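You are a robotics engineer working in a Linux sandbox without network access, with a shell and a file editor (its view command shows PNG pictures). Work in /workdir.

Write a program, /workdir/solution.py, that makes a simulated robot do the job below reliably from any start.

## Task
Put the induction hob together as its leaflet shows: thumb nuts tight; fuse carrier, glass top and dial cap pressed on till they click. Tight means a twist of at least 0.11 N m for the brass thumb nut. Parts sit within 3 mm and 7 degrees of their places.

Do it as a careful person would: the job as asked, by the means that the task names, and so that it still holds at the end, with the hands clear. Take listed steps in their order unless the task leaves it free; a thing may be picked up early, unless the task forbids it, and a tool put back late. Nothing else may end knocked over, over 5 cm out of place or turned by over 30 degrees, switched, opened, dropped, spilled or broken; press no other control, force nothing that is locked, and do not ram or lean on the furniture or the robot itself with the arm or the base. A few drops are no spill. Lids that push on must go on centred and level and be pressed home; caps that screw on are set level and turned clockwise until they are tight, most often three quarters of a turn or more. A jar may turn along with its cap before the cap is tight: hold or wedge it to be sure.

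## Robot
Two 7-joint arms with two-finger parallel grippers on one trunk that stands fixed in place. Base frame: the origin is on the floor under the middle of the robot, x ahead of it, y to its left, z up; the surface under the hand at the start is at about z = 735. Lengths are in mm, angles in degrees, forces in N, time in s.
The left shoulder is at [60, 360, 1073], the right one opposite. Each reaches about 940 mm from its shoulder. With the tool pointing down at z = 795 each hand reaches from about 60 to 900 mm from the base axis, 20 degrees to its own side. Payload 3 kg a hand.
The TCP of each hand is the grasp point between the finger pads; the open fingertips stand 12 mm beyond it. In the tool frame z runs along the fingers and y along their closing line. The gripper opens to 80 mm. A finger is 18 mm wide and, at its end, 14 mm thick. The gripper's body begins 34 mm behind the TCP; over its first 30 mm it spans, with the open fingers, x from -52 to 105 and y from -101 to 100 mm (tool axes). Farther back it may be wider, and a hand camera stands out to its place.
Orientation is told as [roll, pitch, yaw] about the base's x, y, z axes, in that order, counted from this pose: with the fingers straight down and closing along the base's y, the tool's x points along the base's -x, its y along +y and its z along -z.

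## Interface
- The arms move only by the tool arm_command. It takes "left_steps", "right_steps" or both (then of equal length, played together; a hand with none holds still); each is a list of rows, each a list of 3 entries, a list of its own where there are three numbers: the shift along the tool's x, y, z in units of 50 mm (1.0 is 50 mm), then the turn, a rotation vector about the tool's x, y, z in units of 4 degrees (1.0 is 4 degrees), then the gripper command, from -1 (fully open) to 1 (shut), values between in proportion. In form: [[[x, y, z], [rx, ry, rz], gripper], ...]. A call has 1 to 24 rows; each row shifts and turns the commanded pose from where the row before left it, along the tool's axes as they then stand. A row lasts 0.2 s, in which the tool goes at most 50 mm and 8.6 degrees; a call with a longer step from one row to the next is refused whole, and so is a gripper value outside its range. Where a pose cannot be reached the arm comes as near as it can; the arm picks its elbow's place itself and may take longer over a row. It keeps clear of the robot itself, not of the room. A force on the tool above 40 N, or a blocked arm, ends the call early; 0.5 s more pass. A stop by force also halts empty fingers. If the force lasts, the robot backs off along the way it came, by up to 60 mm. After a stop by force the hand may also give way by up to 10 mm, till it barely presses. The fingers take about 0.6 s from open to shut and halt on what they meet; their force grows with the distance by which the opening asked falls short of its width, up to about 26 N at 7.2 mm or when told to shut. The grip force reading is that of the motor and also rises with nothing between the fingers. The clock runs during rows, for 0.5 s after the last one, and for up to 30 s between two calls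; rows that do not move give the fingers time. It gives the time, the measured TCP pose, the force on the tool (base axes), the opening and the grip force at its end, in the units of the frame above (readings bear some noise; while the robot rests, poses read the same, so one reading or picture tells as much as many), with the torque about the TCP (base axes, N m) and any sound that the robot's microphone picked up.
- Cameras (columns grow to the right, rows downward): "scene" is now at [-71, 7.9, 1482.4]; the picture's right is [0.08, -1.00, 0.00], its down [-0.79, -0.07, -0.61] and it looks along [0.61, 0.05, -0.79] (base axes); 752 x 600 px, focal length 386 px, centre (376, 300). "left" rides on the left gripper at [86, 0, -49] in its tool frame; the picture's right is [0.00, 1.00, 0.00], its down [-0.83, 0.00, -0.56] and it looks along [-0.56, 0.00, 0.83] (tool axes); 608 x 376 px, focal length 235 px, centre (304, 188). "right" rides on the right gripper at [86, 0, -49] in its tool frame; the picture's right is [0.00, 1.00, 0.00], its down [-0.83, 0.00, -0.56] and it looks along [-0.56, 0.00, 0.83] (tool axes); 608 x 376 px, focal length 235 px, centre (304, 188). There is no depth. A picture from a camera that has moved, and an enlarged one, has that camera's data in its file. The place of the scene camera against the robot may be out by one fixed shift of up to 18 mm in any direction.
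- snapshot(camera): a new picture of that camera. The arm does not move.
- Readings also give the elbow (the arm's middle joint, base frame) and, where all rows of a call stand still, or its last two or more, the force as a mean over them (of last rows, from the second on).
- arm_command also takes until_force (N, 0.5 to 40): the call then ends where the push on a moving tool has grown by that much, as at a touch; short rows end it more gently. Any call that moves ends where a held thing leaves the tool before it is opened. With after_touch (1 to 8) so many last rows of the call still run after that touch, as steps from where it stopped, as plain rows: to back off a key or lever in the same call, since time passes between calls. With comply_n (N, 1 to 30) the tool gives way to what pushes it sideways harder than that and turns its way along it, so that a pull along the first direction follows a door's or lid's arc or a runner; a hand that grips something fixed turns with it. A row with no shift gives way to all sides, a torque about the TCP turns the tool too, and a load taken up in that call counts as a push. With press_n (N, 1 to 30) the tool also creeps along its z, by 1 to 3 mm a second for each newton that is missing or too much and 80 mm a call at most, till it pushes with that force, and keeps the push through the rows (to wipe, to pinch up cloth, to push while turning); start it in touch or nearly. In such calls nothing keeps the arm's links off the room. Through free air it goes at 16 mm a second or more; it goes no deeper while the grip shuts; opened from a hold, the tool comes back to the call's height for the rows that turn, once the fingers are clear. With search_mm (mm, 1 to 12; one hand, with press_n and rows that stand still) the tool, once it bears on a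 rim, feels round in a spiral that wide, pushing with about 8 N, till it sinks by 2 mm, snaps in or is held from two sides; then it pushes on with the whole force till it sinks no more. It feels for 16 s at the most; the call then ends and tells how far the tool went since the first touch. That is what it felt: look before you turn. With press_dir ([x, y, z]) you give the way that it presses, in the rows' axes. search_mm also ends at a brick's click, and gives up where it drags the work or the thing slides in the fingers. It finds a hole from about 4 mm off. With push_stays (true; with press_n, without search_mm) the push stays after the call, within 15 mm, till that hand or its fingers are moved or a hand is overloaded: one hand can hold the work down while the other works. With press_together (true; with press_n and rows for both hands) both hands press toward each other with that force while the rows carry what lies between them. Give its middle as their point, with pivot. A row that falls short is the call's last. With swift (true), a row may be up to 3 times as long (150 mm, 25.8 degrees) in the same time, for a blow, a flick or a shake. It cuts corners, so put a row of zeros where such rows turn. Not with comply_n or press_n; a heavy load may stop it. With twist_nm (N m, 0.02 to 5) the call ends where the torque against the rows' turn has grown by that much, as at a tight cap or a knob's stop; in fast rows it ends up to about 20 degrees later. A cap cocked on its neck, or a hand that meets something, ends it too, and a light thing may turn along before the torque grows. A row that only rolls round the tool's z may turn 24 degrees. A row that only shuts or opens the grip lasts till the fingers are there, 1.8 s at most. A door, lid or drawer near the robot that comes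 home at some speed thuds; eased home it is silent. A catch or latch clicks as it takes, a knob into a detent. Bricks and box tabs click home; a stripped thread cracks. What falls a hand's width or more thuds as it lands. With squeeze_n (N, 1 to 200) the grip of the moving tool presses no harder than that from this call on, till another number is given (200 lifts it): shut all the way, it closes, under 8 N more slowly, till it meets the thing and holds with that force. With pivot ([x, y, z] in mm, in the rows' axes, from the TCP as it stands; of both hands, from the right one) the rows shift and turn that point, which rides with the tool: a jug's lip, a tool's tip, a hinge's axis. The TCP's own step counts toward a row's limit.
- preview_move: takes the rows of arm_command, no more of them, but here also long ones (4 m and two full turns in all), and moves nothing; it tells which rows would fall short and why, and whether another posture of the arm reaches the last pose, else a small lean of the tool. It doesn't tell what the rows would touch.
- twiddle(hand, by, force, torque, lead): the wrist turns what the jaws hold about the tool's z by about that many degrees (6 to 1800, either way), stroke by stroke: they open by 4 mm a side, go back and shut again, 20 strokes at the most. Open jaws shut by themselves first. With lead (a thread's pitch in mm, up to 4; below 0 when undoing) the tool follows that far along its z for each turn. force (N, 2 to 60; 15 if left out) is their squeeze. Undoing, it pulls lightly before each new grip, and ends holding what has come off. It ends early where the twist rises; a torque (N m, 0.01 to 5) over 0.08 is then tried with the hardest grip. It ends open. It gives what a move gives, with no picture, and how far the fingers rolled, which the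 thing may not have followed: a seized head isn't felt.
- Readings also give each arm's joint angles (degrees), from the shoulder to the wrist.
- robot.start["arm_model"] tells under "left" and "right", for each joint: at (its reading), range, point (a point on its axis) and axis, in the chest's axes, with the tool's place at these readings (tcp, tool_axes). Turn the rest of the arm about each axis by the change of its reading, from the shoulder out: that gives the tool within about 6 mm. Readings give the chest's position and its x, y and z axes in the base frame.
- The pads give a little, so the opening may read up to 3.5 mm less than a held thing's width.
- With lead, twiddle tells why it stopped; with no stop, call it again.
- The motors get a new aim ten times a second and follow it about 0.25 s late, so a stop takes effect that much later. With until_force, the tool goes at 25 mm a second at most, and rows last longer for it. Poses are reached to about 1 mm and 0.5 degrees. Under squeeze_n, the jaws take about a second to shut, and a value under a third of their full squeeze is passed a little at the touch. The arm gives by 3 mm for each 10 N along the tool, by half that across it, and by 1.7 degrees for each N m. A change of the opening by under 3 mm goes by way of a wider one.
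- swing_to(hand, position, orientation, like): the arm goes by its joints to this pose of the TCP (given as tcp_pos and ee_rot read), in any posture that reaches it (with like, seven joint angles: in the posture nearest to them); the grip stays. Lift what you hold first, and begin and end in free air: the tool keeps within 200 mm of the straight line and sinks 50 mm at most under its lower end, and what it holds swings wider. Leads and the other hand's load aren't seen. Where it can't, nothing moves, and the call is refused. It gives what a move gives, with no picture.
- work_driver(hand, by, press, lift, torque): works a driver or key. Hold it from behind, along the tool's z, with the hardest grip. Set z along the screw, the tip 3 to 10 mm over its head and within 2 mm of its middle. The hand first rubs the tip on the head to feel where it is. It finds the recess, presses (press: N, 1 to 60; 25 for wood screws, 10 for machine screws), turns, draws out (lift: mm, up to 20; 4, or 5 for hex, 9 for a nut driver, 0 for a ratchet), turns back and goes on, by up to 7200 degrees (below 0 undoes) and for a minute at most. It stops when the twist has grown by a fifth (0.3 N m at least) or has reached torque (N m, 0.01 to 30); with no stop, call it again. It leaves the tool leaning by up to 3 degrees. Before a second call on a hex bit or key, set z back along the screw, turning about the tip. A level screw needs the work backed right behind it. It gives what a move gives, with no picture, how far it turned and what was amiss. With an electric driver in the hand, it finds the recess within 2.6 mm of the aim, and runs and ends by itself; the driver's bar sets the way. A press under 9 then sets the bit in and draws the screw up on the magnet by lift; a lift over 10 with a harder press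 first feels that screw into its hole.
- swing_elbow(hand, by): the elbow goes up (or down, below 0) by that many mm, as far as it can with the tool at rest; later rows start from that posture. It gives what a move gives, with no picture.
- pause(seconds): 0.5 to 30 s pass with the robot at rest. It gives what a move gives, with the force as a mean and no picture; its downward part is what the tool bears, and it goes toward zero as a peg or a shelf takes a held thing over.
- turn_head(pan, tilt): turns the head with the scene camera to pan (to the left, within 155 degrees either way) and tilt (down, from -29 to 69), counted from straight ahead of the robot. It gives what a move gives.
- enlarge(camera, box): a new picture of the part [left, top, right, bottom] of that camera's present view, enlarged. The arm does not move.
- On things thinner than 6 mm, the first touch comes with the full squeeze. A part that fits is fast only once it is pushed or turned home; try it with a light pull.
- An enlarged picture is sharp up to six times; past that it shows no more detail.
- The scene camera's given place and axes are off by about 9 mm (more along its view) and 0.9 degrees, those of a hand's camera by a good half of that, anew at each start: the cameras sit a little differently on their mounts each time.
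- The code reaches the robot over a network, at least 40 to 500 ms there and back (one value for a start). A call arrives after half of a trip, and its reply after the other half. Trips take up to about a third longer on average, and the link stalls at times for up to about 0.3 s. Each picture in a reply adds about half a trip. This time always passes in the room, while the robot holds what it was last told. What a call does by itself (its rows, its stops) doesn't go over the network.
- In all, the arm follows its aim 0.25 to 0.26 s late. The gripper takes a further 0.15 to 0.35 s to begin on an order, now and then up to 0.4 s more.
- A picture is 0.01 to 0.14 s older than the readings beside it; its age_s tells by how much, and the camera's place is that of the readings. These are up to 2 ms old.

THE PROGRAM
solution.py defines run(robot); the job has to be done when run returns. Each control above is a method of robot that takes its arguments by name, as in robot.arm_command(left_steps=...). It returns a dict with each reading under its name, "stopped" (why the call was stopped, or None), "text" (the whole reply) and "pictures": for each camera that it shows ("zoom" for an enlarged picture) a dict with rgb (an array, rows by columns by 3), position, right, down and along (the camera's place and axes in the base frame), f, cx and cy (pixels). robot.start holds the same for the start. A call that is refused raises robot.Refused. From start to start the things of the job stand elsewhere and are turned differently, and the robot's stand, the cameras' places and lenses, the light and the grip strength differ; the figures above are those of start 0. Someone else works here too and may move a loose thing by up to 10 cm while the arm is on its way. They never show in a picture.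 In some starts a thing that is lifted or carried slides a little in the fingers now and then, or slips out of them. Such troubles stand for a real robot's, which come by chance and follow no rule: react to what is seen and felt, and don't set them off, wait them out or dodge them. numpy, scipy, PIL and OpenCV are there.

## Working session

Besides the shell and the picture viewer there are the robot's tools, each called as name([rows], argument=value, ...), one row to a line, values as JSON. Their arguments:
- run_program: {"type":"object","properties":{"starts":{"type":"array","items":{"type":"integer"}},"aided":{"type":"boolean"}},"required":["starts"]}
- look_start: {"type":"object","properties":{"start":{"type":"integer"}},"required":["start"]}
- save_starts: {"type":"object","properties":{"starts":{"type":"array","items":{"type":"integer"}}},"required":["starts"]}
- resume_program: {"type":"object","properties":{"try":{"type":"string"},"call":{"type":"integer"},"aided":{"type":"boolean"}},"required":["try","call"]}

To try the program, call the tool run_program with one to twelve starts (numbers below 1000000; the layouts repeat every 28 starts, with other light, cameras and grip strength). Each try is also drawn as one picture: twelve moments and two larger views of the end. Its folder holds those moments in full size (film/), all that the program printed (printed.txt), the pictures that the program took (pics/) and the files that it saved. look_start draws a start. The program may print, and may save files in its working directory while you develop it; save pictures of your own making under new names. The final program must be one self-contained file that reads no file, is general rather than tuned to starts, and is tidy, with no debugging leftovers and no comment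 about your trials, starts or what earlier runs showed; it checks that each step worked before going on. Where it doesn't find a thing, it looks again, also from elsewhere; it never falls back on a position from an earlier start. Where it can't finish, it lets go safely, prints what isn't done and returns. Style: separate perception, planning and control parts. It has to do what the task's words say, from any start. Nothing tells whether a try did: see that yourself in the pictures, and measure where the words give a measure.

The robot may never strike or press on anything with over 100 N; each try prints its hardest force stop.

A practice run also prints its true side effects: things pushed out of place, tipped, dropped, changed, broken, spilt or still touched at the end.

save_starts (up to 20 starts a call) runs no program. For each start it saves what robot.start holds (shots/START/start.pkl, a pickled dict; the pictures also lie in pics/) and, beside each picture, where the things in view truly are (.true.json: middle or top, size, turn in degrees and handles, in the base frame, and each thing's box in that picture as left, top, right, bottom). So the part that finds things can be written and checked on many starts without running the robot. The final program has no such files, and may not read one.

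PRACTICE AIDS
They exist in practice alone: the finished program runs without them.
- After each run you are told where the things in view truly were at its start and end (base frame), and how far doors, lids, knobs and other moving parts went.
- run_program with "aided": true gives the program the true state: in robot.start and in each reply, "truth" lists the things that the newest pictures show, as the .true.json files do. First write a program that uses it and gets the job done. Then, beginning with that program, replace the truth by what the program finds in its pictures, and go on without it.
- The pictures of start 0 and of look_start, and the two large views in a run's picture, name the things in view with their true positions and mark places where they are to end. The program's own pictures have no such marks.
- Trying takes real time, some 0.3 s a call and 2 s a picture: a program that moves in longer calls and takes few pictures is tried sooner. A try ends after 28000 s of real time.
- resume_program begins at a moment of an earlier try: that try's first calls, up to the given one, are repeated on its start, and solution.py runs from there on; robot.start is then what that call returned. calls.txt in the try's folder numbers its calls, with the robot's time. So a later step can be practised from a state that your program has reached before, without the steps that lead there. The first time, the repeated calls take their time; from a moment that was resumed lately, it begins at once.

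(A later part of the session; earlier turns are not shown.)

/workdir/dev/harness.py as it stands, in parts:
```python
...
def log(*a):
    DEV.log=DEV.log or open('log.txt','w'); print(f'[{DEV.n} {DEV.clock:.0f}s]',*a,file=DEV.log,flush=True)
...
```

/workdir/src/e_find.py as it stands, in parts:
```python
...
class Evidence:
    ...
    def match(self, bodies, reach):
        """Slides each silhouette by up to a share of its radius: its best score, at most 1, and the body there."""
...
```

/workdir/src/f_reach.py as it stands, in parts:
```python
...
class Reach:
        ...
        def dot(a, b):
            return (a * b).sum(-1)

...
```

```bash
cd /workdir; cat src/e_find.py
```

```text
# ======================================================================================
# Perception: finding the table and the things on it by colour and silhouette
# ======================================================================================

@dataclass(eq=False)
class Table:
    """The table top: a rectangle whose x axis points away from the robot."""
    pose: np.ndarray
    half: np.ndarray

    @property
    def z(self):
        return self.pose[2, 3]

    def outline(self, margin=0.0, far=None):
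        x, y = self.half + margin
        back = x if far is None else self.half[0] + far
        return apply(self.pose, [(-x, -y, 0), (back, -y, 0), (back, y, 0), (-x, y, 0)])

    def inset(self, points):
        """How far each point lies inside the table's edge."""
        return (self.half - np.abs(apply(inverse(self.pose), points)[..., :2])).min(-1)

    def grid(self, step, inset=0.0):
        xs, ys = (spaced(inset - half, half - inset, step) for half in self.half)
        return apply(self.pose, [(x, y, 0) for x in xs for y in ys])


# Mean and spread of each tone's log(red / green), log(blue / green) and log(green), less the table's.
TONES = {"table": ((0, 0, -0.15), (0.022, 0.035, 0.45)),
         "dark": ((0.09, 0.15, -1.35), (0.08, 0.10, 0.42)), "glass": ((0.13, 0.15, -0.8), (0.05, 0.07, 0.8)),
         "grey": ((0.09, 0.17, -0.38), (0.035, 0.05, 0.36)), "metal": ((0.14, 0.11, -0.15), (0.04, 0.05, 0.42)),
         "white": ((0.14, 0.10, 0.15), (0.04, 0.05, 0.25)), "print": ((0.15, 0.10, -0.1), (0.05, 0.07, 0.7)),
         "brass": ((0.27, -0.5, -0.25), (0.09, 0.26, 0.45)), "yellow": ((0.31, -0.55, -0.05), (0.06, 0.25, 0.3)),
         "copper": ((0.9, -0.4, -1.25), (0.28, 0.25, 0.5)), "red": ((0.72, 0.06, -0.8), (0.26, 0.09, 0.45)),
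         "glint": ((0.13, -0.18, 0.5), (0.06, 0.13, 0.2)),
         "green": ((-0.85, -0.43, -0.15), (0.32, 0.15, 0.3)), "wood": ((0.38, -0.22, -0.15), (0.08, 0.12, 0.42))}
VIVID = ("copper", "yellow", "green")
LABELS = {tone: index for index, tone in enumerate([*TONES, "hole"])}


def colours(rgb):
    red, green, blue = cv2.split(np.log(cv2.GaussianBlur(rgb, (0, 0), 0.6).astype(np.float32) + 10))
    return cv2.merge([red - green, blue - green, green])


def table_colour(picture, within=None):
    """The colour of the table: the greenest of the large, even areas (within the mask, if one is given)."""
    colour = colours(picture.rgb)
    rough = cv2.morphologyEx(colour, cv2.MORPH_GRADIENT, np.ones((5, 5)))
    even = (rough[..., 2] < 0.15) & (colour[..., 2] > 3.9) & (True if within is None else within)
    values = colour[even]
    if len(values) < 200:
        return None
    counts, *edges = np.histogram2d(values[:, 0], values[:, 1], 100, [(-0.5, 0.5)] * 2)
    counts = ndimage.gaussian_filter(counts, 1.2)
    peaks = np.argwhere((counts == ndimage.maximum_filter(counts, 7)) & (counts > 0.04 * counts.max()))
    hue = min(edges[0][peaks] + 0.005, key=lambda peak: peak[0] + 0.3 * peak[1])
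    return np.median(values[np.abs(values[:, :2] - hue).max(1) < 0.03], axis=0)


def likeness(colour, tone):
    """From 0 to 1: how well each pixel, less the table's colour, suits the tone."""
    mean, spread = (np.float32(v) for v in TONES[tone])
    off = (colour - mean) / spread
    like = 1 / (1 + (np.einsum("ijk,ijk->ij", off, off) / 7) ** 2)
    return np.maximum(like, likeness(colour, "glint")) if tone == "brass" else like


def find_table(pictures, z, within=None):
    """The least rectangle round what the pictures show of the table's colour."""
    points = []
    for picture in pictures:
        area = None if within is None else area_of(picture, within.outline(60))
        colour = table_colour(picture, area)
        if colour is None:
            continue
        mask = (likeness(colours(picture.rgb) - colour, "table") > 0.4) & (True if area is None else area)
        mask = cv2.morphologyEx(mask.astype(np.uint8), cv2.MORPH_OPEN, np.ones((5, 5)))
        _, labels, stats, _ = cv2.connectedComponentsWithStats(mask)
        pixels = np.argwhere((mask > 0) & (stats[labels, cv2.CC_STAT_AREA] > 700))[::3, ::-1]
        points.append(picture.on_plane(pixels, z)[:, :2])
    centre, size, angle = cv2.minAreaRect(np.vstack(points).astype(np.float32))
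    quarter = max(range(4), key=lambda k: heading(angle + 90 * k)[:2] @ centre)
    return Table(flat_pose(*centre, z, angle + 90 * quarter), np.roll(size, quarter) / 2)


def area_of(picture, corners):
    """The pixels that show a flat polygon."""
    mask = np.zeros(picture.rgb.shape[:2], np.uint8)
    rim = np.linspace(corners, np.roll(corners, 1, 0), 30).reshape(-1, 3)
    rim = rim[apply(inverse(picture.pose), rim)[:, 2] > 20]
    if len(rim):
        fill(mask, picture.project(rim).clip(-9e3, 9e3), 1)
    return mask > 0


def fill(image, pixels, value):
    cv2.fillConvexPoly(image, cv2.convexHull((pixels * 8 + 0.5).astype(np.int32)), value, shift=3)


def paint(image, picture, bodies, corner=(0, 0), shrink=1):
    """Draws the tones of the bodies into a picture of labels, the lowest solids first."""
    solids = []
    for body in bodies:
        points = apply(body.pose, body.shape.corners)
        pixels = picture.project(points) / shrink - corner
        facing = body.pose[:3, 2] @ unit(picture.eye - body.centre)
        for solid, part in zip(body.shape.solids, body.shape.parts):
            top = body.pose[2, 3] + np.sign(facing) * solid.pose[2, 3] + solid.half[2] + 0.1 * solid.flat
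            solids.append((top if abs(facing) > 0.25 else points[part, 2].max(), pixels[part], solid.tone))
    for _, pixels, tone in sorted(solids, key=lambda solid: solid[0]):
        fill(image, pixels - 0.5 * unit(pixels - pixels.mean(0)), LABELS[tone])
    return image


class Evidence:
    """What the colours of one picture say, given the table and the bodies that are already known."""

    def __init__(self, picture, table, known=()):
        self.picture = picture
        self.hidden = cv2.dilate(paint(np.zeros(picture.rgb.shape[:2], np.uint8), picture, picture.screens),
                                 np.ones((7, 7))) > 0
        self.on_table = area_of(picture, table.outline(-3)) & ~self.hidden
        bare = self.on_table & (paint(np.zeros(self.hidden.shape, np.uint8), picture, known) == 0)
        colour = table_colour(picture, bare)
        if colour is not None and (bare.mean() > 0.1 or picture.mount.table is None):
            picture.mount.table = colour
        self.colour = colours(picture.rgb) - (picture.mount.table if picture.mount.table is not None else (0, 0, 5))
        plain = cv2.morphologyEx(np.uint8((likeness(self.colour, "table") > 0.6) & self.on_table), cv2.MORPH_OPEN, np.ones((5, 5)))
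        border = self.on_table & ~area_of(picture, table.outline(-25))
        if plain.any():
            fill(plain, np.argwhere(plain)[:, ::-1], 1)
        self.on_table &= ~border | (plain > 0)
        self.explain(known)

    def explain(self, known):
        labels = paint(np.zeros(self.hidden.shape, np.uint8), self.picture, known)
        explained = np.where(self.on_table | (labels > 0), 0, 0.6).astype(np.float32)
        for tone, label in LABELS.items():
            near = cv2.dilate((labels == label).astype(np.uint8), np.ones((3, 3))) > 0
            if near.any():
                explained = np.maximum(explained, near * likeness(self.colour, tone if tone in TONES else "dark"))
        self.odd, self.layers = np.where(self.hidden, 0, 1 - explained), {}

    def layer(self, tone, shrink=1):
        """For each pixel: how much better a thing of this tone would explain it; for no tone, how odd it is."""
        if (tone, shrink) not in self.layers:
            if shrink > 1:
                layer = cv2.blur(self.layer(tone), (shrink, shrink))[::shrink, ::shrink].copy()
            elif tone is None:
                layer = self.odd
            else:
                like = likeness(self.colour, tone)
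                layer = np.where(self.hidden, 0, like * self.odd - (1 - like) * (1 - 0.8 * self.odd))
            self.layers[tone, shrink] = layer
        return self.layers[tone, shrink]

    def size(self, shape, point):
        """About how many pixels a shape spans at a point."""
        depth = max(apply(inverse(self.picture.pose), point)[2], 20)
        return np.sqrt(np.prod((shape.high - shape.low)[:2])) * self.picture.focal / depth

    def match(self, bodies, reach):
        """Slides each silhouette by up to a share of its radius: its best score, at most 1, and the body there."""
        shape, middle = bodies[0].shape, self.picture.project(bodies[0].centre)
        size = self.size(shape, bodies[0].centre)
        shrink = int(np.ceil(size / 30))
        reach = int(reach * shape.radius / np.sqrt(np.prod((shape.high - shape.low)[:2])) * size / shrink) + 1
        hulls = self.picture.project(np.vstack([apply(body.pose, shape.hull) for body in bodies]))
        side = fft.next_fast_len(int(2 * (min(np.abs(hulls - middle).max() / shrink, 80) + reach + 4)), real=True)
        corner = np.round(middle / shrink - side / 2)
        window = np.float32([[1, 0, -corner[0]], [0, 1, -corner[1]]])
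        spectra = fft.rfft2([cv2.warpAffine(self.layer(tone, shrink), window, (side, side), flags=cv2.INTER_NEAREST)
                             for tone in [None, *shape.tones]])
        found = []
        for body in bodies:
            labels = paint(np.zeros((side, side), np.uint8), self.picture, [body], corner, shrink)
            inside = np.sign(labels)
            ring = cv2.dilate(inside, np.ones((7, 7))) - cv2.dilate(inside, np.ones((3, 3)))
            weights = np.float32([ring * (-0.5 * inside.sum() / max(ring.sum(), 1)), *(labels == LABELS[t] for t in shape.tones)])
            scores = fft.irfft2((spectra * fft.rfft2(weights).conj()).sum(0), (side, side)) / max(inside.sum(), 1)
            _, score, _, at = cv2.minMaxLoc(np.roll(scores, (reach, reach), (0, 1))[:2 * reach + 1, :2 * reach + 1])
            moved = self.picture.on_plane(middle + shrink * np.subtract(at, reach), body.centre[2])
            found.append((score, Body(body.kind, shifted(body.pose, moved - self.picture.on_plane(middle, body.centre[2])))))
        return found

    def spots(self, shape, z):
        """Points at the height z near which the colours suit the shape, each with its promise."""
        size = self.size(shape, self.picture.on_plane(np.array(self.hidden.shape[::-1]) / 2, z))
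        shrink = int(np.ceil(size / 16))
        tones = [tone for tone in shape.tones if tone in VIVID] or shape.tones
        suits = np.max([self.layer(tone, shrink) for tone in tones], axis=0).clip(0)
        suits = cv2.GaussianBlur(suits, (0, 0), size / shrink / 3) - 0.6 * cv2.GaussianBlur(suits, (0, 0), size / shrink)
        suits *= cv2.dilate(np.uint8(self.on_table), np.ones((9, 9)))[::shrink, ::shrink]
        peaks = np.argwhere((suits > 0.1) & (suits == cv2.dilate(suits, np.ones((11, 11)))))
        return [(suits[row, column], self.picture.on_plane((shrink * column, shrink * row), z)) for row, column in peaks]

    def clarity(self, points, known):
        """How well the picture shows the points: unhidden, large, and from above."""
        way = self.picture.eye - points.mean(0)
        sharp = min(3.0, self.picture.focal / np.linalg.norm(way))
        return self.picture.shows(points, known).mean() ** 2 * unit(way)[2] ** 2 * sharp ** 0.5


def resting(kind, attitude, spot, yaw):
    """The pose of a thing that lies in the given attitude with its middle over the spot."""
    shape, rotation = SHAPES[kind], turn("z", yaw) @ attitude
    middle = rotation @ shape.centre
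    return pose_of(spot - np.array([middle[0], middle[1], (shape.hull @ rotation[2]).min()]), rotation)


def guesses(kind, evidences, known, floor, attitudes):
    """Scored bodies whose silhouettes suit the pictures; floor gives the height on which a thing lies at a point."""
    shape, spots, found = SHAPES[kind], [], []
    for evidence in evidences:
        for promise, spot in evidence.spots(shape, floor(None) + shape.centre[2]):
            spot = evidence.picture.on_plane(evidence.picture.project(spot), floor(spot) + shape.centre[2])
            round_it = spot + [0.7 * shape.radius * heading(angle) + shape.centre[2] * UP for angle in range(0, 360, 45)]
            spots.append((promise * evidence.clarity(round_it, known), evidence, spot - shape.centre[2] * UP))
    taken = []
    for promise, evidence, spot in sorted(spots, key=lambda item: -item[0]):
        repeats = sum(np.linalg.norm(spot - other) < shape.radius for other in taken)
        if repeats > 1 or len(taken) > 1200 / max(shape.radius, 70) or promise < 0.02:
            continue
        taken.append(spot)
        tried = evidence.match([Body(kind, resting(kind, attitude, spot, yaw))
                                for attitude in attitudes for yaw in yaws(kind, attitude)], 0.9)
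        best = max(score for score, _ in tried)
        found += [item for item in tried if item[0] > max(0.12, best - 0.1)]
    return found


def yaws(kind, attitude):
    period = SYMMETRY.get(kind, 360) if abs(attitude[2, 2]) > 0.99 else 360
    shape = SHAPES[kind]
    slender = np.divide(*np.sort((shape.high - shape.low)[:2]))
    return spaced(0, period, np.clip(min(600 / shape.radius, 36 * slender), 5.5, 20))


def distinct(scored, most):
    """The best of the scored bodies, without near repeats."""
    kept = []
    for _, body in sorted(scored, key=lambda item: -item[0]):
        if len(kept) < most and not any(alike(body, other, 0.4 * body.shape.radius, 25) for other in kept):
            kept.append(body)
    return kept


def alike(one, other, near, turned):
    if np.linalg.norm(one.centre - other.centre) > near or one.pose[:3, 2] @ other.pose[:3, 2] < 0.97:
        return False
    period = SYMMETRY.get(one.kind, 360)
    return period == 0 or abs(wrap(yaw_of(inverse(one.pose) @ other.pose), period)) < turned


def merit(body, evidences, known, belief=LYING):
    """Fits a guessed body to the pictures that show it best, and rates it from 0 to 1."""
    points = body.cloud[::len(body.shape.cloud) // 40]
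    ranked = sorted(((evidence.clarity(points, known), k) for k, evidence in enumerate(evidences)), reverse=True)
    chosen = [evidences[k] for value, k in ranked[:2] if value >= 0.5 * ranked[0][0]]
    span = np.clip(body.shape.radius / 10, 3, 16)
    borne = fit({body: belief}, [e.picture for e in chosen], known, np.geomspace(span, 1, 3 + int(span / 6)))[body].borne
    return max(0.0, np.mean([evidence.match([body], 0)[0][0] for evidence in chosen])) ** 0.5 * borne


def overlap(one, other):
    """The share of one body that lies in the other."""
    if np.linalg.norm(one.centre - other.centre) > one.shape.radius + other.shape.radius:
        return 0.0
    return float((other.shape.gap(apply(inverse(other.pose) @ one.pose, one.shape.skin[::3])) < 1.0).mean())


def recognise(wanted, evidences, known, floor, attitudes=attitudes, least=0.3):
    """Finds as many of the wanted kinds as the pictures show, the surest first: {body: merit}."""
    for evidence in evidences:
        evidence.explain(known)
    rated = []
    for kind, over in itertools.product(sorted(set(wanted)), (False, True)):
        ways = [attitude for attitude in attitudes(kind) if tipped(attitude) == over]
        scored = guesses(kind, evidences, known, floor, ways) if ways else []
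        rated += [((0.87 if over else 1) * merit(body, evidences, known), body)
                  for body in distinct(scored, 3 + 2 * wanted.count(kind))]
        for evidence in evidences:
            evidence.layers.clear()
    found = {}
    for rating, body in sorted(rated, key=lambda item: -item[0] * item[1].shape.radius ** 0.15):
        free = all(max(overlap(body, other), overlap(other, body)) < 0.2 for other in found)
        if rating > least and free and [b.kind for b in found].count(body.kind) < wanted.count(body.kind):
            found[body] = rating
    return found


def crossing(evidences, points):
    """Where the lines of sight to a point in each of two pictures come nearest, and by how much they miss each other."""
    eyes = np.array([evidence.picture.eye for evidence in evidences])
    ways = np.array(points) - eyes
    ends = eyes + np.linalg.lstsq(ways.T * (1, -1), eyes[1] - eyes[0], rcond=None)[0][:, None] * ways
    return ends.mean(0), np.linalg.norm(ends[0] - ends[1])


def all_attitudes(kind):
    """Rotations spread evenly over all that a thing can have."""
    heights = np.linspace(1, -1, 70)
    ups = [np.sqrt(1 - z * z) * heading(137.5 * k) + z * UP for k, z in enumerate(heights)]
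    return [attitude_of(up).T @ turn("z", yaw) for up in ups for yaw in spaced(0, SYMMETRY.get(kind, 360), 20)]


def recognise_propped(kind, evidences, known, floor):
    """Finds a part that has fallen on others, at any height and in any attitude, in several pictures: {body: merit}."""
    shape, table, places = SHAPES[kind], floor(None), []
    for evidence in evidences:
        evidence.explain(known)
    bodies = distinct(guesses(kind, evidences, known, floor, attitudes(kind)), 4)
    spots = {evidence: evidence.spots(shape, table + 60) for evidence in evidences}
    for pair in itertools.combinations(evidences, 2):
        for (a, one), (b, other) in itertools.product(*map(spots.get, pair)):
            middle, miss = crossing(pair, (one, other))
            if miss < 3 + 0.3 * shape.radius and -20 < middle[2] - table < 170:
                places.append((min(a, b), middle, pair))
    for _ in range(3):
        if places:
            _, middle, pair = max(places, key=lambda place: place[0])
            places = [place for place in places if np.linalg.norm(place[1] - middle) > shape.radius]
            turned = [Body(kind, pose_of(middle - rotation @ shape.centre, rotation)) for rotation in all_attitudes(kind)]
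            scored = [(a + b, Body(kind, shifted(one.pose, crossing(pair, (one.centre, other.centre))[0] - one.centre)))
                      for (a, one), (b, other) in zip(*(evidence.match(turned, 0.4) for evidence in pair))]
            bodies += distinct(scored, 12)

    def rating(body):
        value = merit(body, evidences, known, PROPPED) * (0.9 if tipped(body.pose) else 1)
        in_view = max(evidence.picture.shows(body.cloud, known).mean() for evidence in evidences)
        return value * min(1.0, in_view / 0.6) * (body.cloud[:, 2].min() > table - 6)

    best = max(bodies, key=rating, default=None)
    variants = [Body(kind, best.pose @ change) for change in [np.eye(4), *lookalikes(kind)]] if best else []
    return {body: rating(body) for body in variants}


def find_leaflet(evidences, table):
    """Places the leaflet so that all views see print on it, and some view sees past its rim."""
    sheet, foot = (solid.pose for solid in SHAPES["leaflet"].solids)

    def probes(out):
        rim = [apply(sheet, [(x, 0, -149 - out) for x in spaced(-210, 210, 50)])]
        for side in (210 + out, -210 - out):
            rim += [apply(sheet, [(side, 0, z) for z in (-130, -90, -40, 30)]), apply(foot, [(side, y, 0) for y in (-60, 0, 60)])]
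        return np.maximum(np.vstack(rim), (-np.inf, -np.inf, 0))

    def solidity(points):
        value = np.full(points.shape[:-1], 2.0, np.float32)
        for evidence in evidences:
            layer = np.where(evidence.hidden, 2, evidence.layer("print"))
            value = np.minimum(value, sample(layer, evidence.picture.project(points), 2))
        return np.where(value > 1, 0, value)

    spots, angles = table.grid(24, 80), np.arange(0, 360, 7.5)
    for margin in (22, 10, 5):
        scores = [solidity(spots[:, None] + probes(-margin) @ turn("z", yaw).T).mean(1)
                  - 0.5 * solidity(spots[:, None] + probes(margin) @ turn("z", yaw).T).mean(1) for yaw in angles]
        row, column = np.unravel_index(np.argmax(scores), np.shape(scores))
        spot, yaw, steps = spots[column], angles[row], np.linspace(-1.2, 1.2, 9) * margin
        spots, angles = spot + [(x, y, 0) for x in steps for y in steps], yaw + steps / 3
    return Body("leaflet", flat_pose(*spot, yaw)) if np.max(scores) > 0.5 else None


def odd_spots(evidences, table, known, step=3):
    """Places over the table where every view shows something that the known bodies do not explain."""
    xs, ys = (np.arange(8 - half, half - 8, step) for half in table.half)
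    points = apply(table.pose, np.stack(np.meshgrid(ys, (5.0, 12.0, 20.0), xs), -1)[..., [2, 0, 1]])
    least = np.full(points.shape[:3], 2.0, np.float32)
    for evidence in evidences:
        evidence.explain(known)
        covered = evidence.hidden | (paint(np.zeros(evidence.hidden.shape, np.uint8), evidence.picture, known) > 0)
        layer = np.where(covered, 2, evidence.layer(None))
        least = np.minimum(least, [sample(layer, pixels, 2) for pixels in evidence.picture.project(points)])
    mask = cv2.morphologyEx(np.uint8(((least > 0.7) & (least <= 1)).any(0)), cv2.MORPH_OPEN, np.ones((2, 2)))
    _, labels, stats, _ = cv2.connectedComponentsWithStats(mask)
    areas = stats[1:, cv2.CC_STAT_AREA] * step ** 2
    return [points[0][labels == k + 1].mean(0) for k in np.argsort(-areas) if areas[k] > 130]
```

```bash
cd /workdir; grep -h "find_again ->" runs/02[4-9]_*/log.txt | sed -E 's/.*tilt //' | sort -n | uniq -c | tr '\n' ';' | cut -c1-400; echo; for f in runs/02[4-9]_*/log.txt; do grep -A60 -E "find_again (nut|sensor)" $f | grep -m3 "find_again ->" | sed "s|^|$(echo $f | cut -c6-18) |" | cut -c1-140; done; cat src/n_pair.py
```

```text
     48 0;      1 [250 464s] find_again -> 472.4 111.0 763.0 0.0 0.0 -135.3 ;      1 7;      1 14;      2 30;      3 61;      7 90;      1 120;      2 180;

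024_start31/l [751 1488s] find_again -> 612.2 154.7 735.0 -0.0 0.0 0.0 vs truth [ 0.2 -0.3  0. ] yaw 0.0 tilt 0
024_start44/l [619 1145s] find_again -> 572.3 56.0 840.2 -0.0 -0.0 0.0 vs truth [-2.7  1.  -0.3] yaw 0.0 tilt 61
024_start44/l [630 1164s] find_again -> 582.6 54.3 845.3 60.2 0.0 -90.0 vs truth [-0.8  0.3  0.5] yaw 0.0 tilt 61
025_start46/l [708 1386s] find_again -> 578.7 157.3 840.1 0.0 -0.0 -0.0 vs truth [ 1.7 -0.7  4.1] yaw -0.0 tilt 0
025_start46/l [774 1502s] find_again -> 735.5 236.9 744.0 90.0 0.0 -47.2 vs truth [ 64.1   0.9 -83. ] yaw -0.2 tilt 14
025_start48/l [622 960s] find_again -> 795.0 -150.0 735.0 0.0 0.0 0.0 vs truth [-0.   0.   0.5] yaw 0.0 tilt 0
025_start49/l [560 1076s] find_again -> 489.9 -59.4 809.9 90.0 0.0 7.3 vs truth [ -6.4 -23.4 -32.1] yaw 0.3 tilt 0
025_start49/l [618 1316s] find_again -> 811.8 -211.9 735.0 0.0 0.0 50.5 vs truth [-0.2  0.1  0.3] yaw -0.5 tilt 0
025_start50/l [218 422s] find_again -> 346.2 7.6 735.0 -0.0 0.0 -0.0 vs truth [0.2 0.6 0.5] yaw -0.0 tilt 0
025_start50/l [830 1333s] find_again -> 721.9 144.1 735.0 -0.0 0.0 0.0 vs truth [-1.1  2.1 -0.5] yaw 0.0 tilt 61
025_start51/l [247 440s] find_again -> 429.5 -22.8 735.0 -0.0 0.0 0.0 vs truth [-0.5  0.2  0.5] yaw 0.0 tilt 0
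028_start54/l [699 1224s] find_again -> 754.0 -368.3 735.0 0.0 0.0 0.0 vs truth [0.  0.7 0. ] yaw 0.0 tilt 0
028_start54/l [713 1248s] find_again -> 728.9 -104.7 735.0 0.0 0.0 -0.0 vs truth [0.9 0.3 0. ] yaw -0.0 tilt 0
028_start58/l [1669 2088s] find_again -> 737.1 -515.9 744.0 90.0 -0.0 -150.0 vs truth [0.1 0.3 0. ] yaw 0.0 tilt 90
028_start58/l [1798 2408s] find_again -> 636.3 -308.4 806.1 89.7 -17.5 -6.5 vs truth [ 0.6 -0.4  0.2] yaw -0.5 tilt 90
029_start111/ [634 1113s] find_again -> 342.5 122.7 734.9 -0.0 0.0 0.0 vs truth [-1.5 -0.3 -0.1] yaw 0.0 tilt 0
029_start93/l [767 1356s] find_again -> 699.7 83.5 735.0 0.0 0.0 -0.0 vs truth [-0.3 -0.5 -0. ] yaw -0.0 tilt 0
029_start95/l [466 782s] find_again -> 605.4 -259.7 735.0 0.0 0.0 0.0 vs truth [ 0.4 -0.7  0.5] yaw 0.0 tilt 0


class Pair:
    """Both hands, carrying the glass or the base between them by two of its corners."""
    SQUEEZES = {"glass": 22.0, "base": 28.0}
    GIVE = 0.15  # mm for each newton

    def __init__(self, crew, finder):
        self.crew, self.scene, self.finder = crew, crew.scene, finder
        self.hands, self.link = crew.hands, crew.link
        self.body = self.grips = None

    @property
    def squeeze(self):
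        left, right = self.hands
        line = unit((right.tool[:3, 3] - left.tool[:3, 3]) * (1, 1, 0))
        return float((right.reading("force") - left.reading("force")) @ line / 2)

    @property
    def gap(self):
        return distance(*(hand.tool for hand in self.hands))

    @property
    def pushes(self):
        """The downward push of each hand; below zero while it bears a weight."""
        return [hand.reading("force")[2] for hand in self.hands]

    def move(self, goals, step=25.0, count=1, **options):
        count = max(count, *(len(hand.rows([goal], step)) for hand, goal in zip(self.hands, goals)))
        rows = {f"{hand.side}_steps": hand.rows([goal], step, count) for hand, goal in zip(self.hands, goals)}
        return self.link.call("arm_command", **rows, **options)

    @staticmethod
    def spread(tools, by):
        line = unit((tools[1][:3, 3] - tools[0][:3, 3]) * (1, 1, 0))
        return shifted(tools[0], -by * line), shifted(tools[1], by * line)

    def pictures(self):
        return [hand.snapshot() for hand in self.hands]

    def take(self, body, goal):
        """Straddles two corners of a thing, so that it can be carried to the goal, and presses them together."""
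        crew, self.body = self.crew, body
        starts = [shifted(body.pose, share * unit(goal[:3, 3] - body.pose[:3, 3])) for share in (0, 4, 8)]
        plan = next(filter(None, (plan_cradles(crew.reaches, body.kind, [start, goal], crew.relief(body)) for start in starts)), None)
        if plan is None:
            raise NoWay(f"the hands can't hold the {body.kind} on its way")
        for hand in self.hands:
            crew.park(hand)
        for hand, tool in zip(self.hands, self.spread([body.pose @ grip for grip in plan[1]], 6)):
            hand.asked = CRADLE_OPENING
            hand.travel(raised(tool, 70), crew.relief())
        self.finder.confirm(body, self.pictures())
        wide = self.spread([body.pose @ grip for grip in plan[1]], 6)
        self.move([raised(tool, 32) for tool in wide])
        if self.move(wide, step=4, until_force=8)["stopped"]:
            raise Trouble(f"the fingers met something beside the {body.kind}")
        for share in (0.4, 1.0):
            self.move([hand.tool for hand in self.hands], count=7, press_n=share * self.SQUEEZES[body.kind], press_together=True)
        self.grips = [inverse(body.pose) @ hand.tool for hand in self.hands]
        if self.squeeze < self.SQUEEZES[body.kind] / 2:
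            raise Trouble(f"the hands did not close on the {body.kind}")

    def carry(self, pose, step=20.0):
        """Carries the load in a straight line, leg by leg; the gap between the hands is trimmed to keep the squeeze."""
        body, start = self.body, self.body.pose
        legs = int(max(distance(start, pose) / 40, angle_between(start, pose) / 8)) + 1
        for leg in range(1, legs + 1):
            self.scene.move(body, blend(start, pose, leg / legs))
            goals = [body.pose @ grip for grip in self.grips]
            gap = self.gap + 2 * self.GIVE * (self.squeeze - self.SQUEEZES[body.kind])
            reply = self.move(self.spread(goals, (gap - distance(*goals)) / 2), step)
            if self.squeeze < 5:
                raise Lost(body)
            if halted(reply) or fell_short(reply):
                raise Trouble(f"the hands were stopped with the {body.kind}")

    def see_load(self, pictures):
        """Finds how the load sits between the hands."""
        if self.scene.refit(self.body, pictures, Belief((3, 3, 2, 1.5, 1.5, 1)), (4, 2, 1, 0.5)):
            self.grips = [inverse(self.body.pose) @ hand.tool for hand in self.hands]

    def bring(self, goal):
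        """Lifts the load over what is in its way and holds it above the goal."""
        body, relief = self.body, self.crew.relief(self.body)
        under = np.vstack([body.shape.skin * (1, 1, 0)] + [apply(grip, hand_points(CRADLE_OPENING)[::3]) for grip in self.grips])
        way = [blend(body.pose, goal, share) for share in np.linspace(0, 1, 12)]
        height = max(pose[2, 3] - relief.headroom(apply(pose, under), 6) for pose in way) + 12
        height = max(height, body.pose[2, 3] + 12, goal[2, 3] + 12)
        self.carry(raised(body.pose, 10), 4)
        self.see_load(self.pictures())
        self.carry(raised(body.pose, height - body.pose[2, 3]), 10)
        self.carry(raised(goal, height - goal[2, 3]))

    def lower(self, goal, begin, force):
        """Lowers the load from that height over the goal till the hands push with that force, it catches or it clicks."""
        self.link.sounds.clear()
        with contextlib.suppress(Trouble):
            for height in np.arange(begin, -8, -1.5):
                self.carry(raised(goal, height), 3)
                if sum(self.pushes) > force or max(self.pushes) > 14 or self.link.clicked():
                    return

    def release(self):
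        """Draws the hands apart till they are clear of the load, and up."""
        wanted = self.gap + 12 * bool(self.grips)
        self.grips = None
        for _ in range(5):
            if self.gap < wanted - 1:
                self.move(self.spread([hand.tool for hand in self.hands], min(8.0, (wanted - self.gap) / 2 + 1)), step=4)
        for height, step in ((25, 8), (45, 25)):
            above = [raised(hand.tool, height) for hand in self.hands]
            if self.move(above, step)["stopped"]:
                self.move(above, step)

    def abandon(self):
        """Sets the load down where it is, if it is still held, and lets go."""
        body = self.body
        if self.squeeze > 5:
            drop = max(0.0, self.crew.relief(body).headroom(apply(body.pose, body.shape.skin * (1, 1, 0)), 0))
            self.lower(raised(body.pose, -drop), drop, -2)
        self.release()

    def lay(self, body, goal):
        """Takes the glass or the base to another place."""
        self.take(body, goal)
        self.bring(goal)
        self.carry(raised(goal, 12), 10)
        self.see_load(self.pictures())
        self.lower(goal, 3, -2)
        self.release()
        self.scene.move(body, goal)
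        self.finder.confirm(body, self.pictures())

    def put_on(self, body, seat):
        """Puts the glass on the base and presses it home."""
        base = self.scene.first(seat.parent)
        self.take(body, seat.nearest(base.pose, body.pose))
        self.bring(base.pose @ seat.pose)
        for height in (seat.entry + 8, seat.entry + 2):
            self.carry(raised(base.pose @ seat.pose, height), 8)
            pictures = self.pictures()
            self.see_load(pictures)
            if not self.scene.refit(base, pictures, NUDGED):
                raise Lost(base)
        self.lower(base.pose @ seat.pose, seat.entry, 22)
        self.release()
        self.scene.refit(body, self.pictures(), Belief((2, 2, 4, 1.5, 1.5, 1)), (5, 2.5, 1, 0.5))
```

```bash
cd /workdir; r() { awk -v a=$2 -v b=$3 '{n=substr($1,2)+0; if(n>=a&&n<=b)print}' runs/$1/log.txt | cut -c1-${4:-200}; }; r 030_start117 1180 1212; echo; r 030_start130 1752 1772
```

```text
[1180 3338s]   . arm_c ('until_force', 6) l z 864.5 F [-1.5, 0.7, 1.8] w 36.9 
[1181 3340s]   . arm_c ('until_force', 5) l z 864.6 F [0.0, -0.8, 0.3] w 36.9 TOUCH
[1181 3340s] lower -> True 3.3 of 5.8 xy [0.6 0.2]
[1186 3343s]   fit key board 0.87 d 0.4 -0.7 0.0 0.0 -0.0 -0.1
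[1186 3343s]   fit display 0.98/0.98/0.68 d -0.3 0.2 -0.1 -0.3 0.5 -0.2
[1186 3343s] error -> display 0.4 mm 0.6 deg vs truth [ 0.6 -0.2  0.2] yaw 0.3 tilt 0
[1186 3343s] STATE 14disp
[1186 3343s] mount -> None
[1186 3343s] take PAIR base 508.0 59.8 794.0 0.0 0.0 -136.6 to 852.1 186.3 735.1 0.0 0.0 -134.7
[1191 3380s]   fit base 0.84 d 0.3 -0.1 -0.1 0.1 0.0 0.1
[1191 3380s]   fit base 0.85 d -0.0 -0.1 -0.0 0.0 0.0 0.0
[1192 3382s]   . arm_c l z 858.4 F [-1.0, -0.7, 0.3] w 49.9 r z 857.2 F [-0.4, 0.2, -0.4] w 50.1 
[1193 3384s]   . arm_c ('until_force', 8) l z 827.2 F [-0.3, -0.4, 0.0] w 49.9 r z 823.7 F [-0.6, 0.1, -0.7] w 50.1 
[1194 3386s]   . arm_c ('press_n', 11.200000000000001) ('press_together', True) l z 827.5 F [-2.7, 7.1, 1.1] w 50.3 r z 823.7 F [-3.4, -12.0, 2.1] w 51.4 
[1195 3388s]   . arm_c ('press_n', 28.0) ('press_together', True) l z 827.2 F [-1.5, 4.5, -1.5] w 49.4 r z 823.4 F [0.2, -15.1, -0.2] w 51.4 
[1195 3388s] TROUBLE the hands did not close on the base @ run:2988 lower_base:3135 lay:2913 take:2849
[1196 3390s]   . arm_c l z 826.9 F [-4.2, 11.2, 4.6] w 50.2 r z 823.7 F [0.8, -13.9, -0.2] w 50.9 
[1197 3391s]   . arm_c l z 826.2 F [-0.2, 0.6, 0.0] w 49.6 r z 824.2 F [0.1, -0.5, -0.4] w 53.3 stopped in row 2 (right hand): the held thing left the tool; the commanded pose is now the measured one
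[1198 3392s]   . arm_c l z 826.2 F [0.2, -0.2, -0.3] w 49.6 r z 824.5 F [0.0, 0.1, -0.3] w 50.1 
[1199 3394s]   . arm_c l z 851.4 F [0.3, -0.8, 0.0] w 49.6 r z 848.5 F [0.2, -0.7, -0.8] w 50.1 
[1200 3394s]   . arm_c l z 896.6 F [-0.8, 0.7, -0.4] w 49.6 r z 892.6 F [0.1, -1.2, -0.3] w 50.1 
[1202 3398s] take PAIR base 507.6 59.7 794.0 0.0 0.0 -136.5 to 852.1 186.3 735.1 0.0 0.0 -134.7
[1205 3429s]   . swing l z 1334.6 F [-0.4, 0.8, -0.6] w 80.1 
[1210 3441s]   FIT-FAIL base 0.47 d -7.9 0.5 -0.5 0.2 0.4 -3.0
[1210 3441s] TROUBLE the base is not where it was @ lower_base:3135 lay:2913 take:2840 confirm:2357
[1212 3445s] find_again base [508.  60. 820.]

[1755 3777s]   fit key board 0.97 d 0.2 -0.0 0.0 0.0 0.0 0.0
[1755 3777s]   fit display 0.98/0.97/0.97 d 0.0 0.4 0.9 0.6 0.3 0.2
[1755 3777s] error -> display 1.0 mm 0.7 deg vs truth [0.3 0.7 1.1] yaw 0.5 tilt 0
[1755 3777s] STATE 14disp
[1755 3777s] mount -> None
[1755 3777s] take PAIR base 475.9 113.5 794.0 -0.1 0.0 -132.7 to 738.2 -128.1 735.0 0.0 0.0 -134.1
[1760 3800s]   fit base 0.87 d 0.4 -0.3 -0.1 0.0 -0.0 -0.0
[1760 3800s]   fit base 0.87 d 0.0 0.0 -0.0 -0.0 0.0 0.0
[1761 3802s]   . arm_c l z 861.4 F [0.3, 0.1, -0.5] w 49.9 r z 864.0 F [-0.1, 0.9, -0.6] w 50.1 
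[1762 3804s]   . arm_c ('until_force', 8) l z 828.6 F [0.8, -0.5, 1.0] w 49.9 r z 829.1 F [-0.4, 0.8, 0.6] w 50.1 
[1763 3806s]   . arm_c ('press_n', 11.200000000000001) ('press_together', True) l z 828.0 F [-1.9, 5.5, 1.4] w 50.3 r z 828.7 F [-2.3, -15.3, 3.8] w 51.9 
[1764 3808s]   . arm_c ('press_n', 28.0) ('press_together', True) l z 828.1 F [-6.0, 20.8, 2.3] w 51.3 r z 827.8 F [-2.2, -24.9, 2.1] w 52.9 
[1765 3809s]   . arm_c l z 836.3 F [-0.9, 5.6, -2.1] w 50.4 r z 834.8 F [-0.3, -10.2, -7.8] w 51.2 
[1767 3809s]   FIT-FAIL base 0.36 d 0.0 -2.1 -0.9 -1.9 -2.3 -0.7
[1768 3811s]   . arm_c l z 864.9 F [0.0, 0.5, 0.5] w 50.2 r z 865.9 F [0.0, 0.0, -0.2] w 49.5 stopped in row 4 (right hand): the held thing left the tool; the commanded pose is now the measured one
[1768 3811s] TROUBLE the base is not where it was @ lower_base:3135 lay:2914 bring:2879 carry:2861
[1769 3812s]   . arm_c l z 864.0 F [0.0, -0.4, -0.1] w 50.2 r z 864.8 F [0.0, -0.1, 0.2] w 49.5 
[1770 3814s]   . arm_c l z 889.3 F [0.2, 0.3, -0.6] w 50.2 r z 890.9 F [1.0, 0.1, -0.4] w 49.5 
[1771 3815s]   . arm_c l z 933.3 F [-0.7, 0.7, 0.3] w 50.2 r z 935.5 F [0.7, 0.8, -0.3] w 49.5 
[1771 3815s] find_again base [475. 113. 858.]
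```

```bash
cd /workdir; diff bak/src_029/n_pair.py src/n_pair.py; cat > tmp/sq.py <<'EOF'
import json,glob,re,sys,numpy as np
for f in sorted(glob.glob('/workdir/runs/029_*/log.txt')+glob.glob('/workdir/runs/030_*/log.txt')):
    R={}
    for l in open(f.replace('log.txt','replies.jsonl')):
        try: name,k,r=json.loads(l)
        except: break
        R[r['n']]=(name,k,r)
    for l in open(f):
        m=re.match(r'\[(\d+) \d+s\] take PAIR (base) ',l)
        if not m: continue
        n=int(m[1]); ps=[i for i in range(n,n+14) if i in R and R[i][1].get('press_together')]
        if not ps: continue
        out=[]; g0=None
        for i in [ps[0]-1]+[i for i in range(ps[0],ps[-1]+6) if R[i][0]=='arm_command']:
            r=R[i][2]; L,Rr=np.array(r['left_tcp_pos']),np.array(r['right_tcp_pos']); d=(Rr-L)*(1,1,0); u=d/np.linalg.norm(d)
            if g0 is None: g0=(L,Rr); continue
            out.append(f"[{(L-g0[0])@u:.1f} {(g0[1]-Rr)@u:.1f} F {-np.dot(r['left_force'],u):.0f} {np.dot(r['right_force'],u):.0f}]")
        print(f.split('/')[-2],n,np.round(g0[0][:2]),np.round(g0[1][:2]),np.round(R[ps[0]][2]['left_ee_rot']),np.round(R[ps[0]][2]['right_ee_rot']),*out)
EOF
python3 tmp/sq.py | sed -E 's/\. +/ /g; s/\[ +/[/g; s/\.\]/]/g; s/_start/_/'
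```

```text
58c58,59
<         self.move([hand.tool for hand in self.hands], count=9, press_n=self.SQUEEZES[body.kind], press_together=True)
---
>         for share in (0.4, 1.0):
>             self.move([hand.tool for hand in self.hands], count=7, press_n=share * self.SQUEEZES[body.kind], press_together=True)
029_106 895 [520 210] [462 -130] [0 0 -90] [-3 -8 90] [6.1 7.0 F 26 28] [5.9 7.4 F 27 27] [5.9 7.5 F 25 25] [-29.9 43.6 F 27 27]
029_108 843 [501 219] [434 -120] [0 0 -91] [-3 -7 89] [7.4 7.9 F 28 28] [7.6 7.9 F 26 25] [7.3 8.7 F 27 27] [-27.2 43.3 F 26 27]
029_111 834 [638 66] [300 6] [0 0 -179] [-5 -8 1] [6.3 6.0 F 28 28] [5.8 6.3 F 27 26] [6.3 5.6 F 28 28] [-21.8 29.6 F 26 26]
029_85 807 [639 79] [362 -124] [0 0 -133] [0 0 46] [6.2 6.2 F 2 3] [-0.7 1.2 F -1 -1] [-0.5 -0.3 F -0 -0] [-0.2 -0.2 F 1 -1] [-0.0 -0.1 F 1 -1] [0.0 -0.6 F -0 0]
029_85 821 [640 81] [361 -123] [0 0 -134] [0 0 46] [7.1 6.7 F 0 2] [0.0 -1.1 F 0 0] [-0.7 -0.7 F -0 -0] [-1.0 -0.2 F 0 -0] [-0.1 -0.1 F 0 1] [-0.2 1.0 F -0 0]
029_85 836 [639 80] [362 -124] [0 0 -133] [0 1 46] [7.0 7.8 F 24 31] [6.2 8.8 F 25 26] [6.0 8.8 F 26 26] [29.2 -17.7 F 25 25]
029_86 776 [358 -218] [632 -434] [11 -12 -49] [-8 3 131] [8.0 7.5 F 29 26] [8.2 8.2 F 25 24] [8.3 8.6 F 25 24] [33.9 -16.7 F 28 27]
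029_88 901 [519 196] [450 -140] [-0 0 -92] [0 0 89] [7.1 6.6 F 25 31] [6.6 7.9 F 27 26] [6.4 8.1 F 27 28] [-27.0 41.4 F 27 28]
029_95 706 [538 218] [448 -117] [10 -14 -97] [1 1 84] [7.6 8.0 F 22 34] [7.5 8.5 F 24 24] [7.3 8.8 F 25 26] [26.9 -10.7 F 26 26]
029_96 697 [529 210] [470 -131] [4 -7 -90] [0 0 90] [7.8 6.9 F 26 29] [7.8 7.3 F 27 28] [8.0 7.2 F 28 27] [30.3 -15.0 F 25 24]
029_97 827 [238 -105] [558 10] [0 0 29] [0 1 -150] [4.4 6.8 F 25 28] [3.9 7.6 F 27 28] [4.4 7.2 F 27 27] [29.3 -21.5 F 28 28]
030_117 1186 [536 232] [471 -114] [13 -12 -93] [-15 -22 91] [11.4 8.4 F 7 12] [20.3 16.5 F 4 15] [23.7 21.0 F 10 14] [21.3 20.1 F 1 0] [15.8 15.3 F -0 -0] [16.7 15.0 F -1 1] [15.8 14.6 F 1 1]
030_117 1215 [566 240] [470 -100] [13 -12 -98] [-15 -22 86] [10.7 9.3 F 8 12] [21.1 20.9 F 2 0] [15.2 13.4 F -0 -0] [13.8 13.8 F -1 -0] [14.4 14.6 F -0 0] [14.7 14.8 F 0 -0] [14.8 13.2 F 0 0]
030_117 1243 [595 244] [472 -85] [13 -12 -103] [-15 -22 81] [8.9 8.6 F 10 14] [18.4 19.4 F 1 0] [10.3 12.4 F 1 -1] [11.2 11.2 F -1 -0] [11.1 10.8 F -1 -0] [13.3 10.8 F -0 -0] [13.5 11.7 F -1 -0]
030_118 2184 [474 260] [430 -78] [0 0 -88] [0 0 92] [5.3 5.2 F 12 12] [6.0 6.0 F 28 28] [6.7 5.2 F 27 27] [6.5 5.8 F 27 25] [29.4 -16.9 F 26 26]
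030_119 981 [629 122] [288 79] [0 0 178] [-4 -8 -2] [6.2 5.1 F 11 11] [7.0 6.4 F 28 28] [6.9 6.3 F 28 27] [6.5 6.7 F 27 28] [-17.0 26.7 F 28 28]
030_128 1663 [514 208] [467 -134] [-0 0 -88] [-3 -8 92] [5.2 8.1 F 13 10] [5.9 8.6 F 29 28] [6.6 9.1 F 26 24] [6.6 9.2 F 24 23] [-25.8 41.7 F 27 28]
030_130 1755 [496 284] [454 -55] [-0 0 -88] [0 0 92] [9.3 5.4 F 5 15] [17.9 14.4 F 20 25] [20.1 19.8 F 5 10] [29.2 25.0 F 0 0] [21.4 18.8 F -0 0]
030_130 1776 [528 300] [451 -34] [0 -0 -94] [0 0 86] [9.1 6.4 F 7 12] [19.6 16.9 F 18 25] [24.6 24.1 F -1 1] [16.3 17.2 F -1 -0] [17.0 17.6 F 1 -0] [17.4 16.6 F -0 1] [15.6 16.8 F -0 1]
030_130 1795 [566 307] [451 -17] [0 -0 -100] [0 0 80] [7.2 6.9 F 9 11] [18.7 17.3 F 18 25] [23.1 23.3 F 12 10] [29.6 28.1 F -1 -0] [22.9 20.5 F 0 0]
```

```bash
cd /workdir; cat > rr.sh <<'EOF'
#!/bin/sh
awk -v a=$2 -v b=$3 '{n=substr($1,2)+0; if(n>=a&&n<=b)print}' /workdir/runs/$1/log.txt | sed -E 's/ [0-9]+s\]/]/; s/:[0-9]{4}//g' | cut -c1-${4:-170}
EOF
chmod +x rr.sh; ./rr.sh 030_start118 120 200 | grep -v "until_force" | tail -22; echo ...; ./rr.sh 030_start118 1370 1392 | tail -8; echo; ./rr.sh 030_start122 80 305 | grep -E "shove|TROUBLE|clear_away|shift_glass|grasp|FIT|find_again|fit inlet|TOUCH" | cut -c1-150
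```

```text
[122]   held nut 0.92 d -0.2 -0.0 -0.5 -0.0 0.0 -0.0 w 16.6
[122] set_down nut 565.3 -168.1 735.0 0.0 0.0 180.0
[123]   . arm_c r z 837.3 F [1.1, -0.2, -0.6] w 0.0 stopped in row 9 (right hand): the held thing left the tool; the commanded pose is now the measured one
[123] TROUBLE the nut is not where it was @ bring travel _dropplay play check_load
[124]   . arm_c r z 887.8 F [0.5, 0.5, -0.5] w 0.0  heard: thud
[124] find_again nut [325.  71. 826.]
[127]   recognise nut 1 views: 
[139]   recognise nut 1 views: 
[142]   recognise nut 1 views: 
[145]   recognise nut 1 views: 
[148]   recognise nut 1 views: 
[163]   recognise nut 6 views: 
[168]   recognise nut 1 views: 
[171]   recognise nut 1 views: 
[176]   recognise nut 1 views: 
[181]   recognise nut 1 views: 
[186]   recognise nut 1 views: 
[189]   recognise nut 1 views: 
[194]   recognise nut 1 views: 
[198]   recognise nut 1 views: 
...
[1376] error -> nut 0.2 mm 0.5 deg vs truth [0.5 0.3 0.2] yaw 0.5 tilt 0
[1376] STATE 10nut
[1376] mount -> None
[1381]   fit nut 0.88 d 1.1 -1.4 0.1 -0.0 -0.0 0.0
[1385]   FIT-FAIL nut 0.04 d 1.8 -7.0 -0.0 0.0 0.0 -0.0
[1385] TROUBLE the nut is not where it was @ seat fetch put_aside take confirm
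[1386] find_again nut [268.  93. 755.]
[1390]   recognise nut 1 views: 

[88] shift_glass 0.0
[88] clear_away nut [  79. -170.    6.]
[88] shove nut 325.3 253.6 735.0 -0.0 -0.0 0.0
[88] shove -> 325.3 253.6 735.0 -0.0 -0.0 0.0 vs truth [ 0.3 -0.4  0. ] yaw 0.0 tilt 0
[88] TROUBLE there is no free place for the nut @ clear_round_glass clear_crowded clear_away put_aside
[88] clear_away cap [  19. -165.    8.]
[94] grasp cap right lean 10 skew 0 handle 32.4 open 44 
[110]   . arm_c ('until_force', 3) r z 752.2 F [0.7, 0.1, 1.3] w 30.9 TOUCH
[115] shift_glass 62.0
[154] clear_away nut [  79. -170.    6.]
[154] shove nut 325.3 253.6 735.0 -0.0 -0.0 0.0
[154] shove -> 325.3 253.6 735.0 -0.0 -0.0 0.0 vs truth [ 0.3 -0.4  0. ] yaw 0.0 tilt 0
[154] TROUBLE there is no free place for the nut @ clear_round_glass clear_crowded clear_away put_aside
[154] shift_glass -62.0
[190] clear_away nut [  79. -170.    6.]
[196] grasp nut right lean 0 skew 0 handle 18 open 30 vs truth [ 0.1 -0.3  0. ] yaw 0.0 tilt 0
[212]   . arm_c ('until_force', 3) r z 749.6 F [0.0, 0.2, -0.3] w 16.7 TOUCH
[217] clear_away inlet [132. -17.  11.]
[217] shove inlet 393.3 106.3 735.0 0.0 0.0 159.8
[221]   fit inlet 0.85/0.48 d 0.6 0.1 -0.4 0.0 -0.0 0.4
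[221]   fit inlet 0.85 d -0.2 -0.1 -0.0 0.0 -0.0 0.1
[229]   fit inlet 0.76/0.39 d -5.1 -4.7 -0.4 0.0 -0.0 -18.2
[229]   fit inlet 0.76 d -0.1 -0.2 -0.0 0.0 -0.0 0.1
[229] shove -> 377.1 128.5 735.0 0.0 -0.0 142.3 vs truth [0.1 0.5 0.8] yaw 0.3 tilt 0
[233]   FIT-FAIL inlet 0.53/0.52 d -0.1 -2.5 -0.1 -0.0 -0.0 -1.0
[233] TROUBLE the inlet is not where it was @ clear_away put_aside take confirm
[234] find_again inlet [377. 128. 746.]
[238] find_again -> 377.2 128.0 735.0 0.0 0.0 142.2 vs truth [0.2 0.  0.8] yaw 0.2 tilt 0
[238] shift_glass -62.0
[238] clear_away inlet [129. -44.  11.]
[244]   FIT-FAIL inlet 0.44/0.42 d 0.4 -3.0 -0.1 -0.0 -0.0 -0.8
[244] TROUBLE the inlet is not where it was @ clear_away put_aside take confirm
[245] find_again inlet [377. 128. 746.]
[250] find_again -> 377.1 128.3 735.0 0.0 0.0 142.0 vs truth [0.1 0.3 0.8] yaw -0.0 tilt 0
[250] shift_glass -62.0
[250] clear_away inlet [129. -44.  11.]
[256]   FIT-FAIL inlet 0.51/0.48 d 0.3 -2.9 -0.1 -0.0 -0.0 -0.6
[256] TROUBLE the inlet is not where it was @ clear_away put_aside take confirm
[257] find_again inlet [377. 128. 746.]
[262] find_again -> 376.8 128.1 735.0 0.0 0.0 141.9 vs truth [-0.2  0.1  0.8] yaw -0.1 tilt 0
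[262] shift_glass -62.0
[262] clear_away inlet [129. -44.  11.]
[268]   FIT-FAIL inlet 0.46/0.44 d 0.1 -3.3 -0.1 -0.0 -0.0 -0.5
[268] TROUBLE the inlet is not where it was @ clear_away put_aside take confirm
[269] find_again inlet [377. 128. 746.]
[276] find_again -> 371.7 121.3 746.5 90.0 -0.0 143.2 vs truth [1.2 1.9 1.5] yaw 1.2 tilt 0
[276] shift_glass -62.0
[276] clear_away inlet [127. -45.  12.]
[276] TROUBLE there is no free place for the inlet @ clear_round_glass clear_crowded clear_away put_aside
[276] shift_glass 0.0
[305] clear_away inlet [127. -45.  12.]
[305] shove inlet 371.7 121.3 746.5 90.0 -0.0 143.2
[305] shove -> 371.7 121.3 746.5 90.0 -0.0 143.2 vs truth [1.2 1.9 1.5] yaw 1.2 tilt 0
[305] TROUBLE there is no free place for the inlet @ clear_round_glass clear_crowded clear_away put_aside
```

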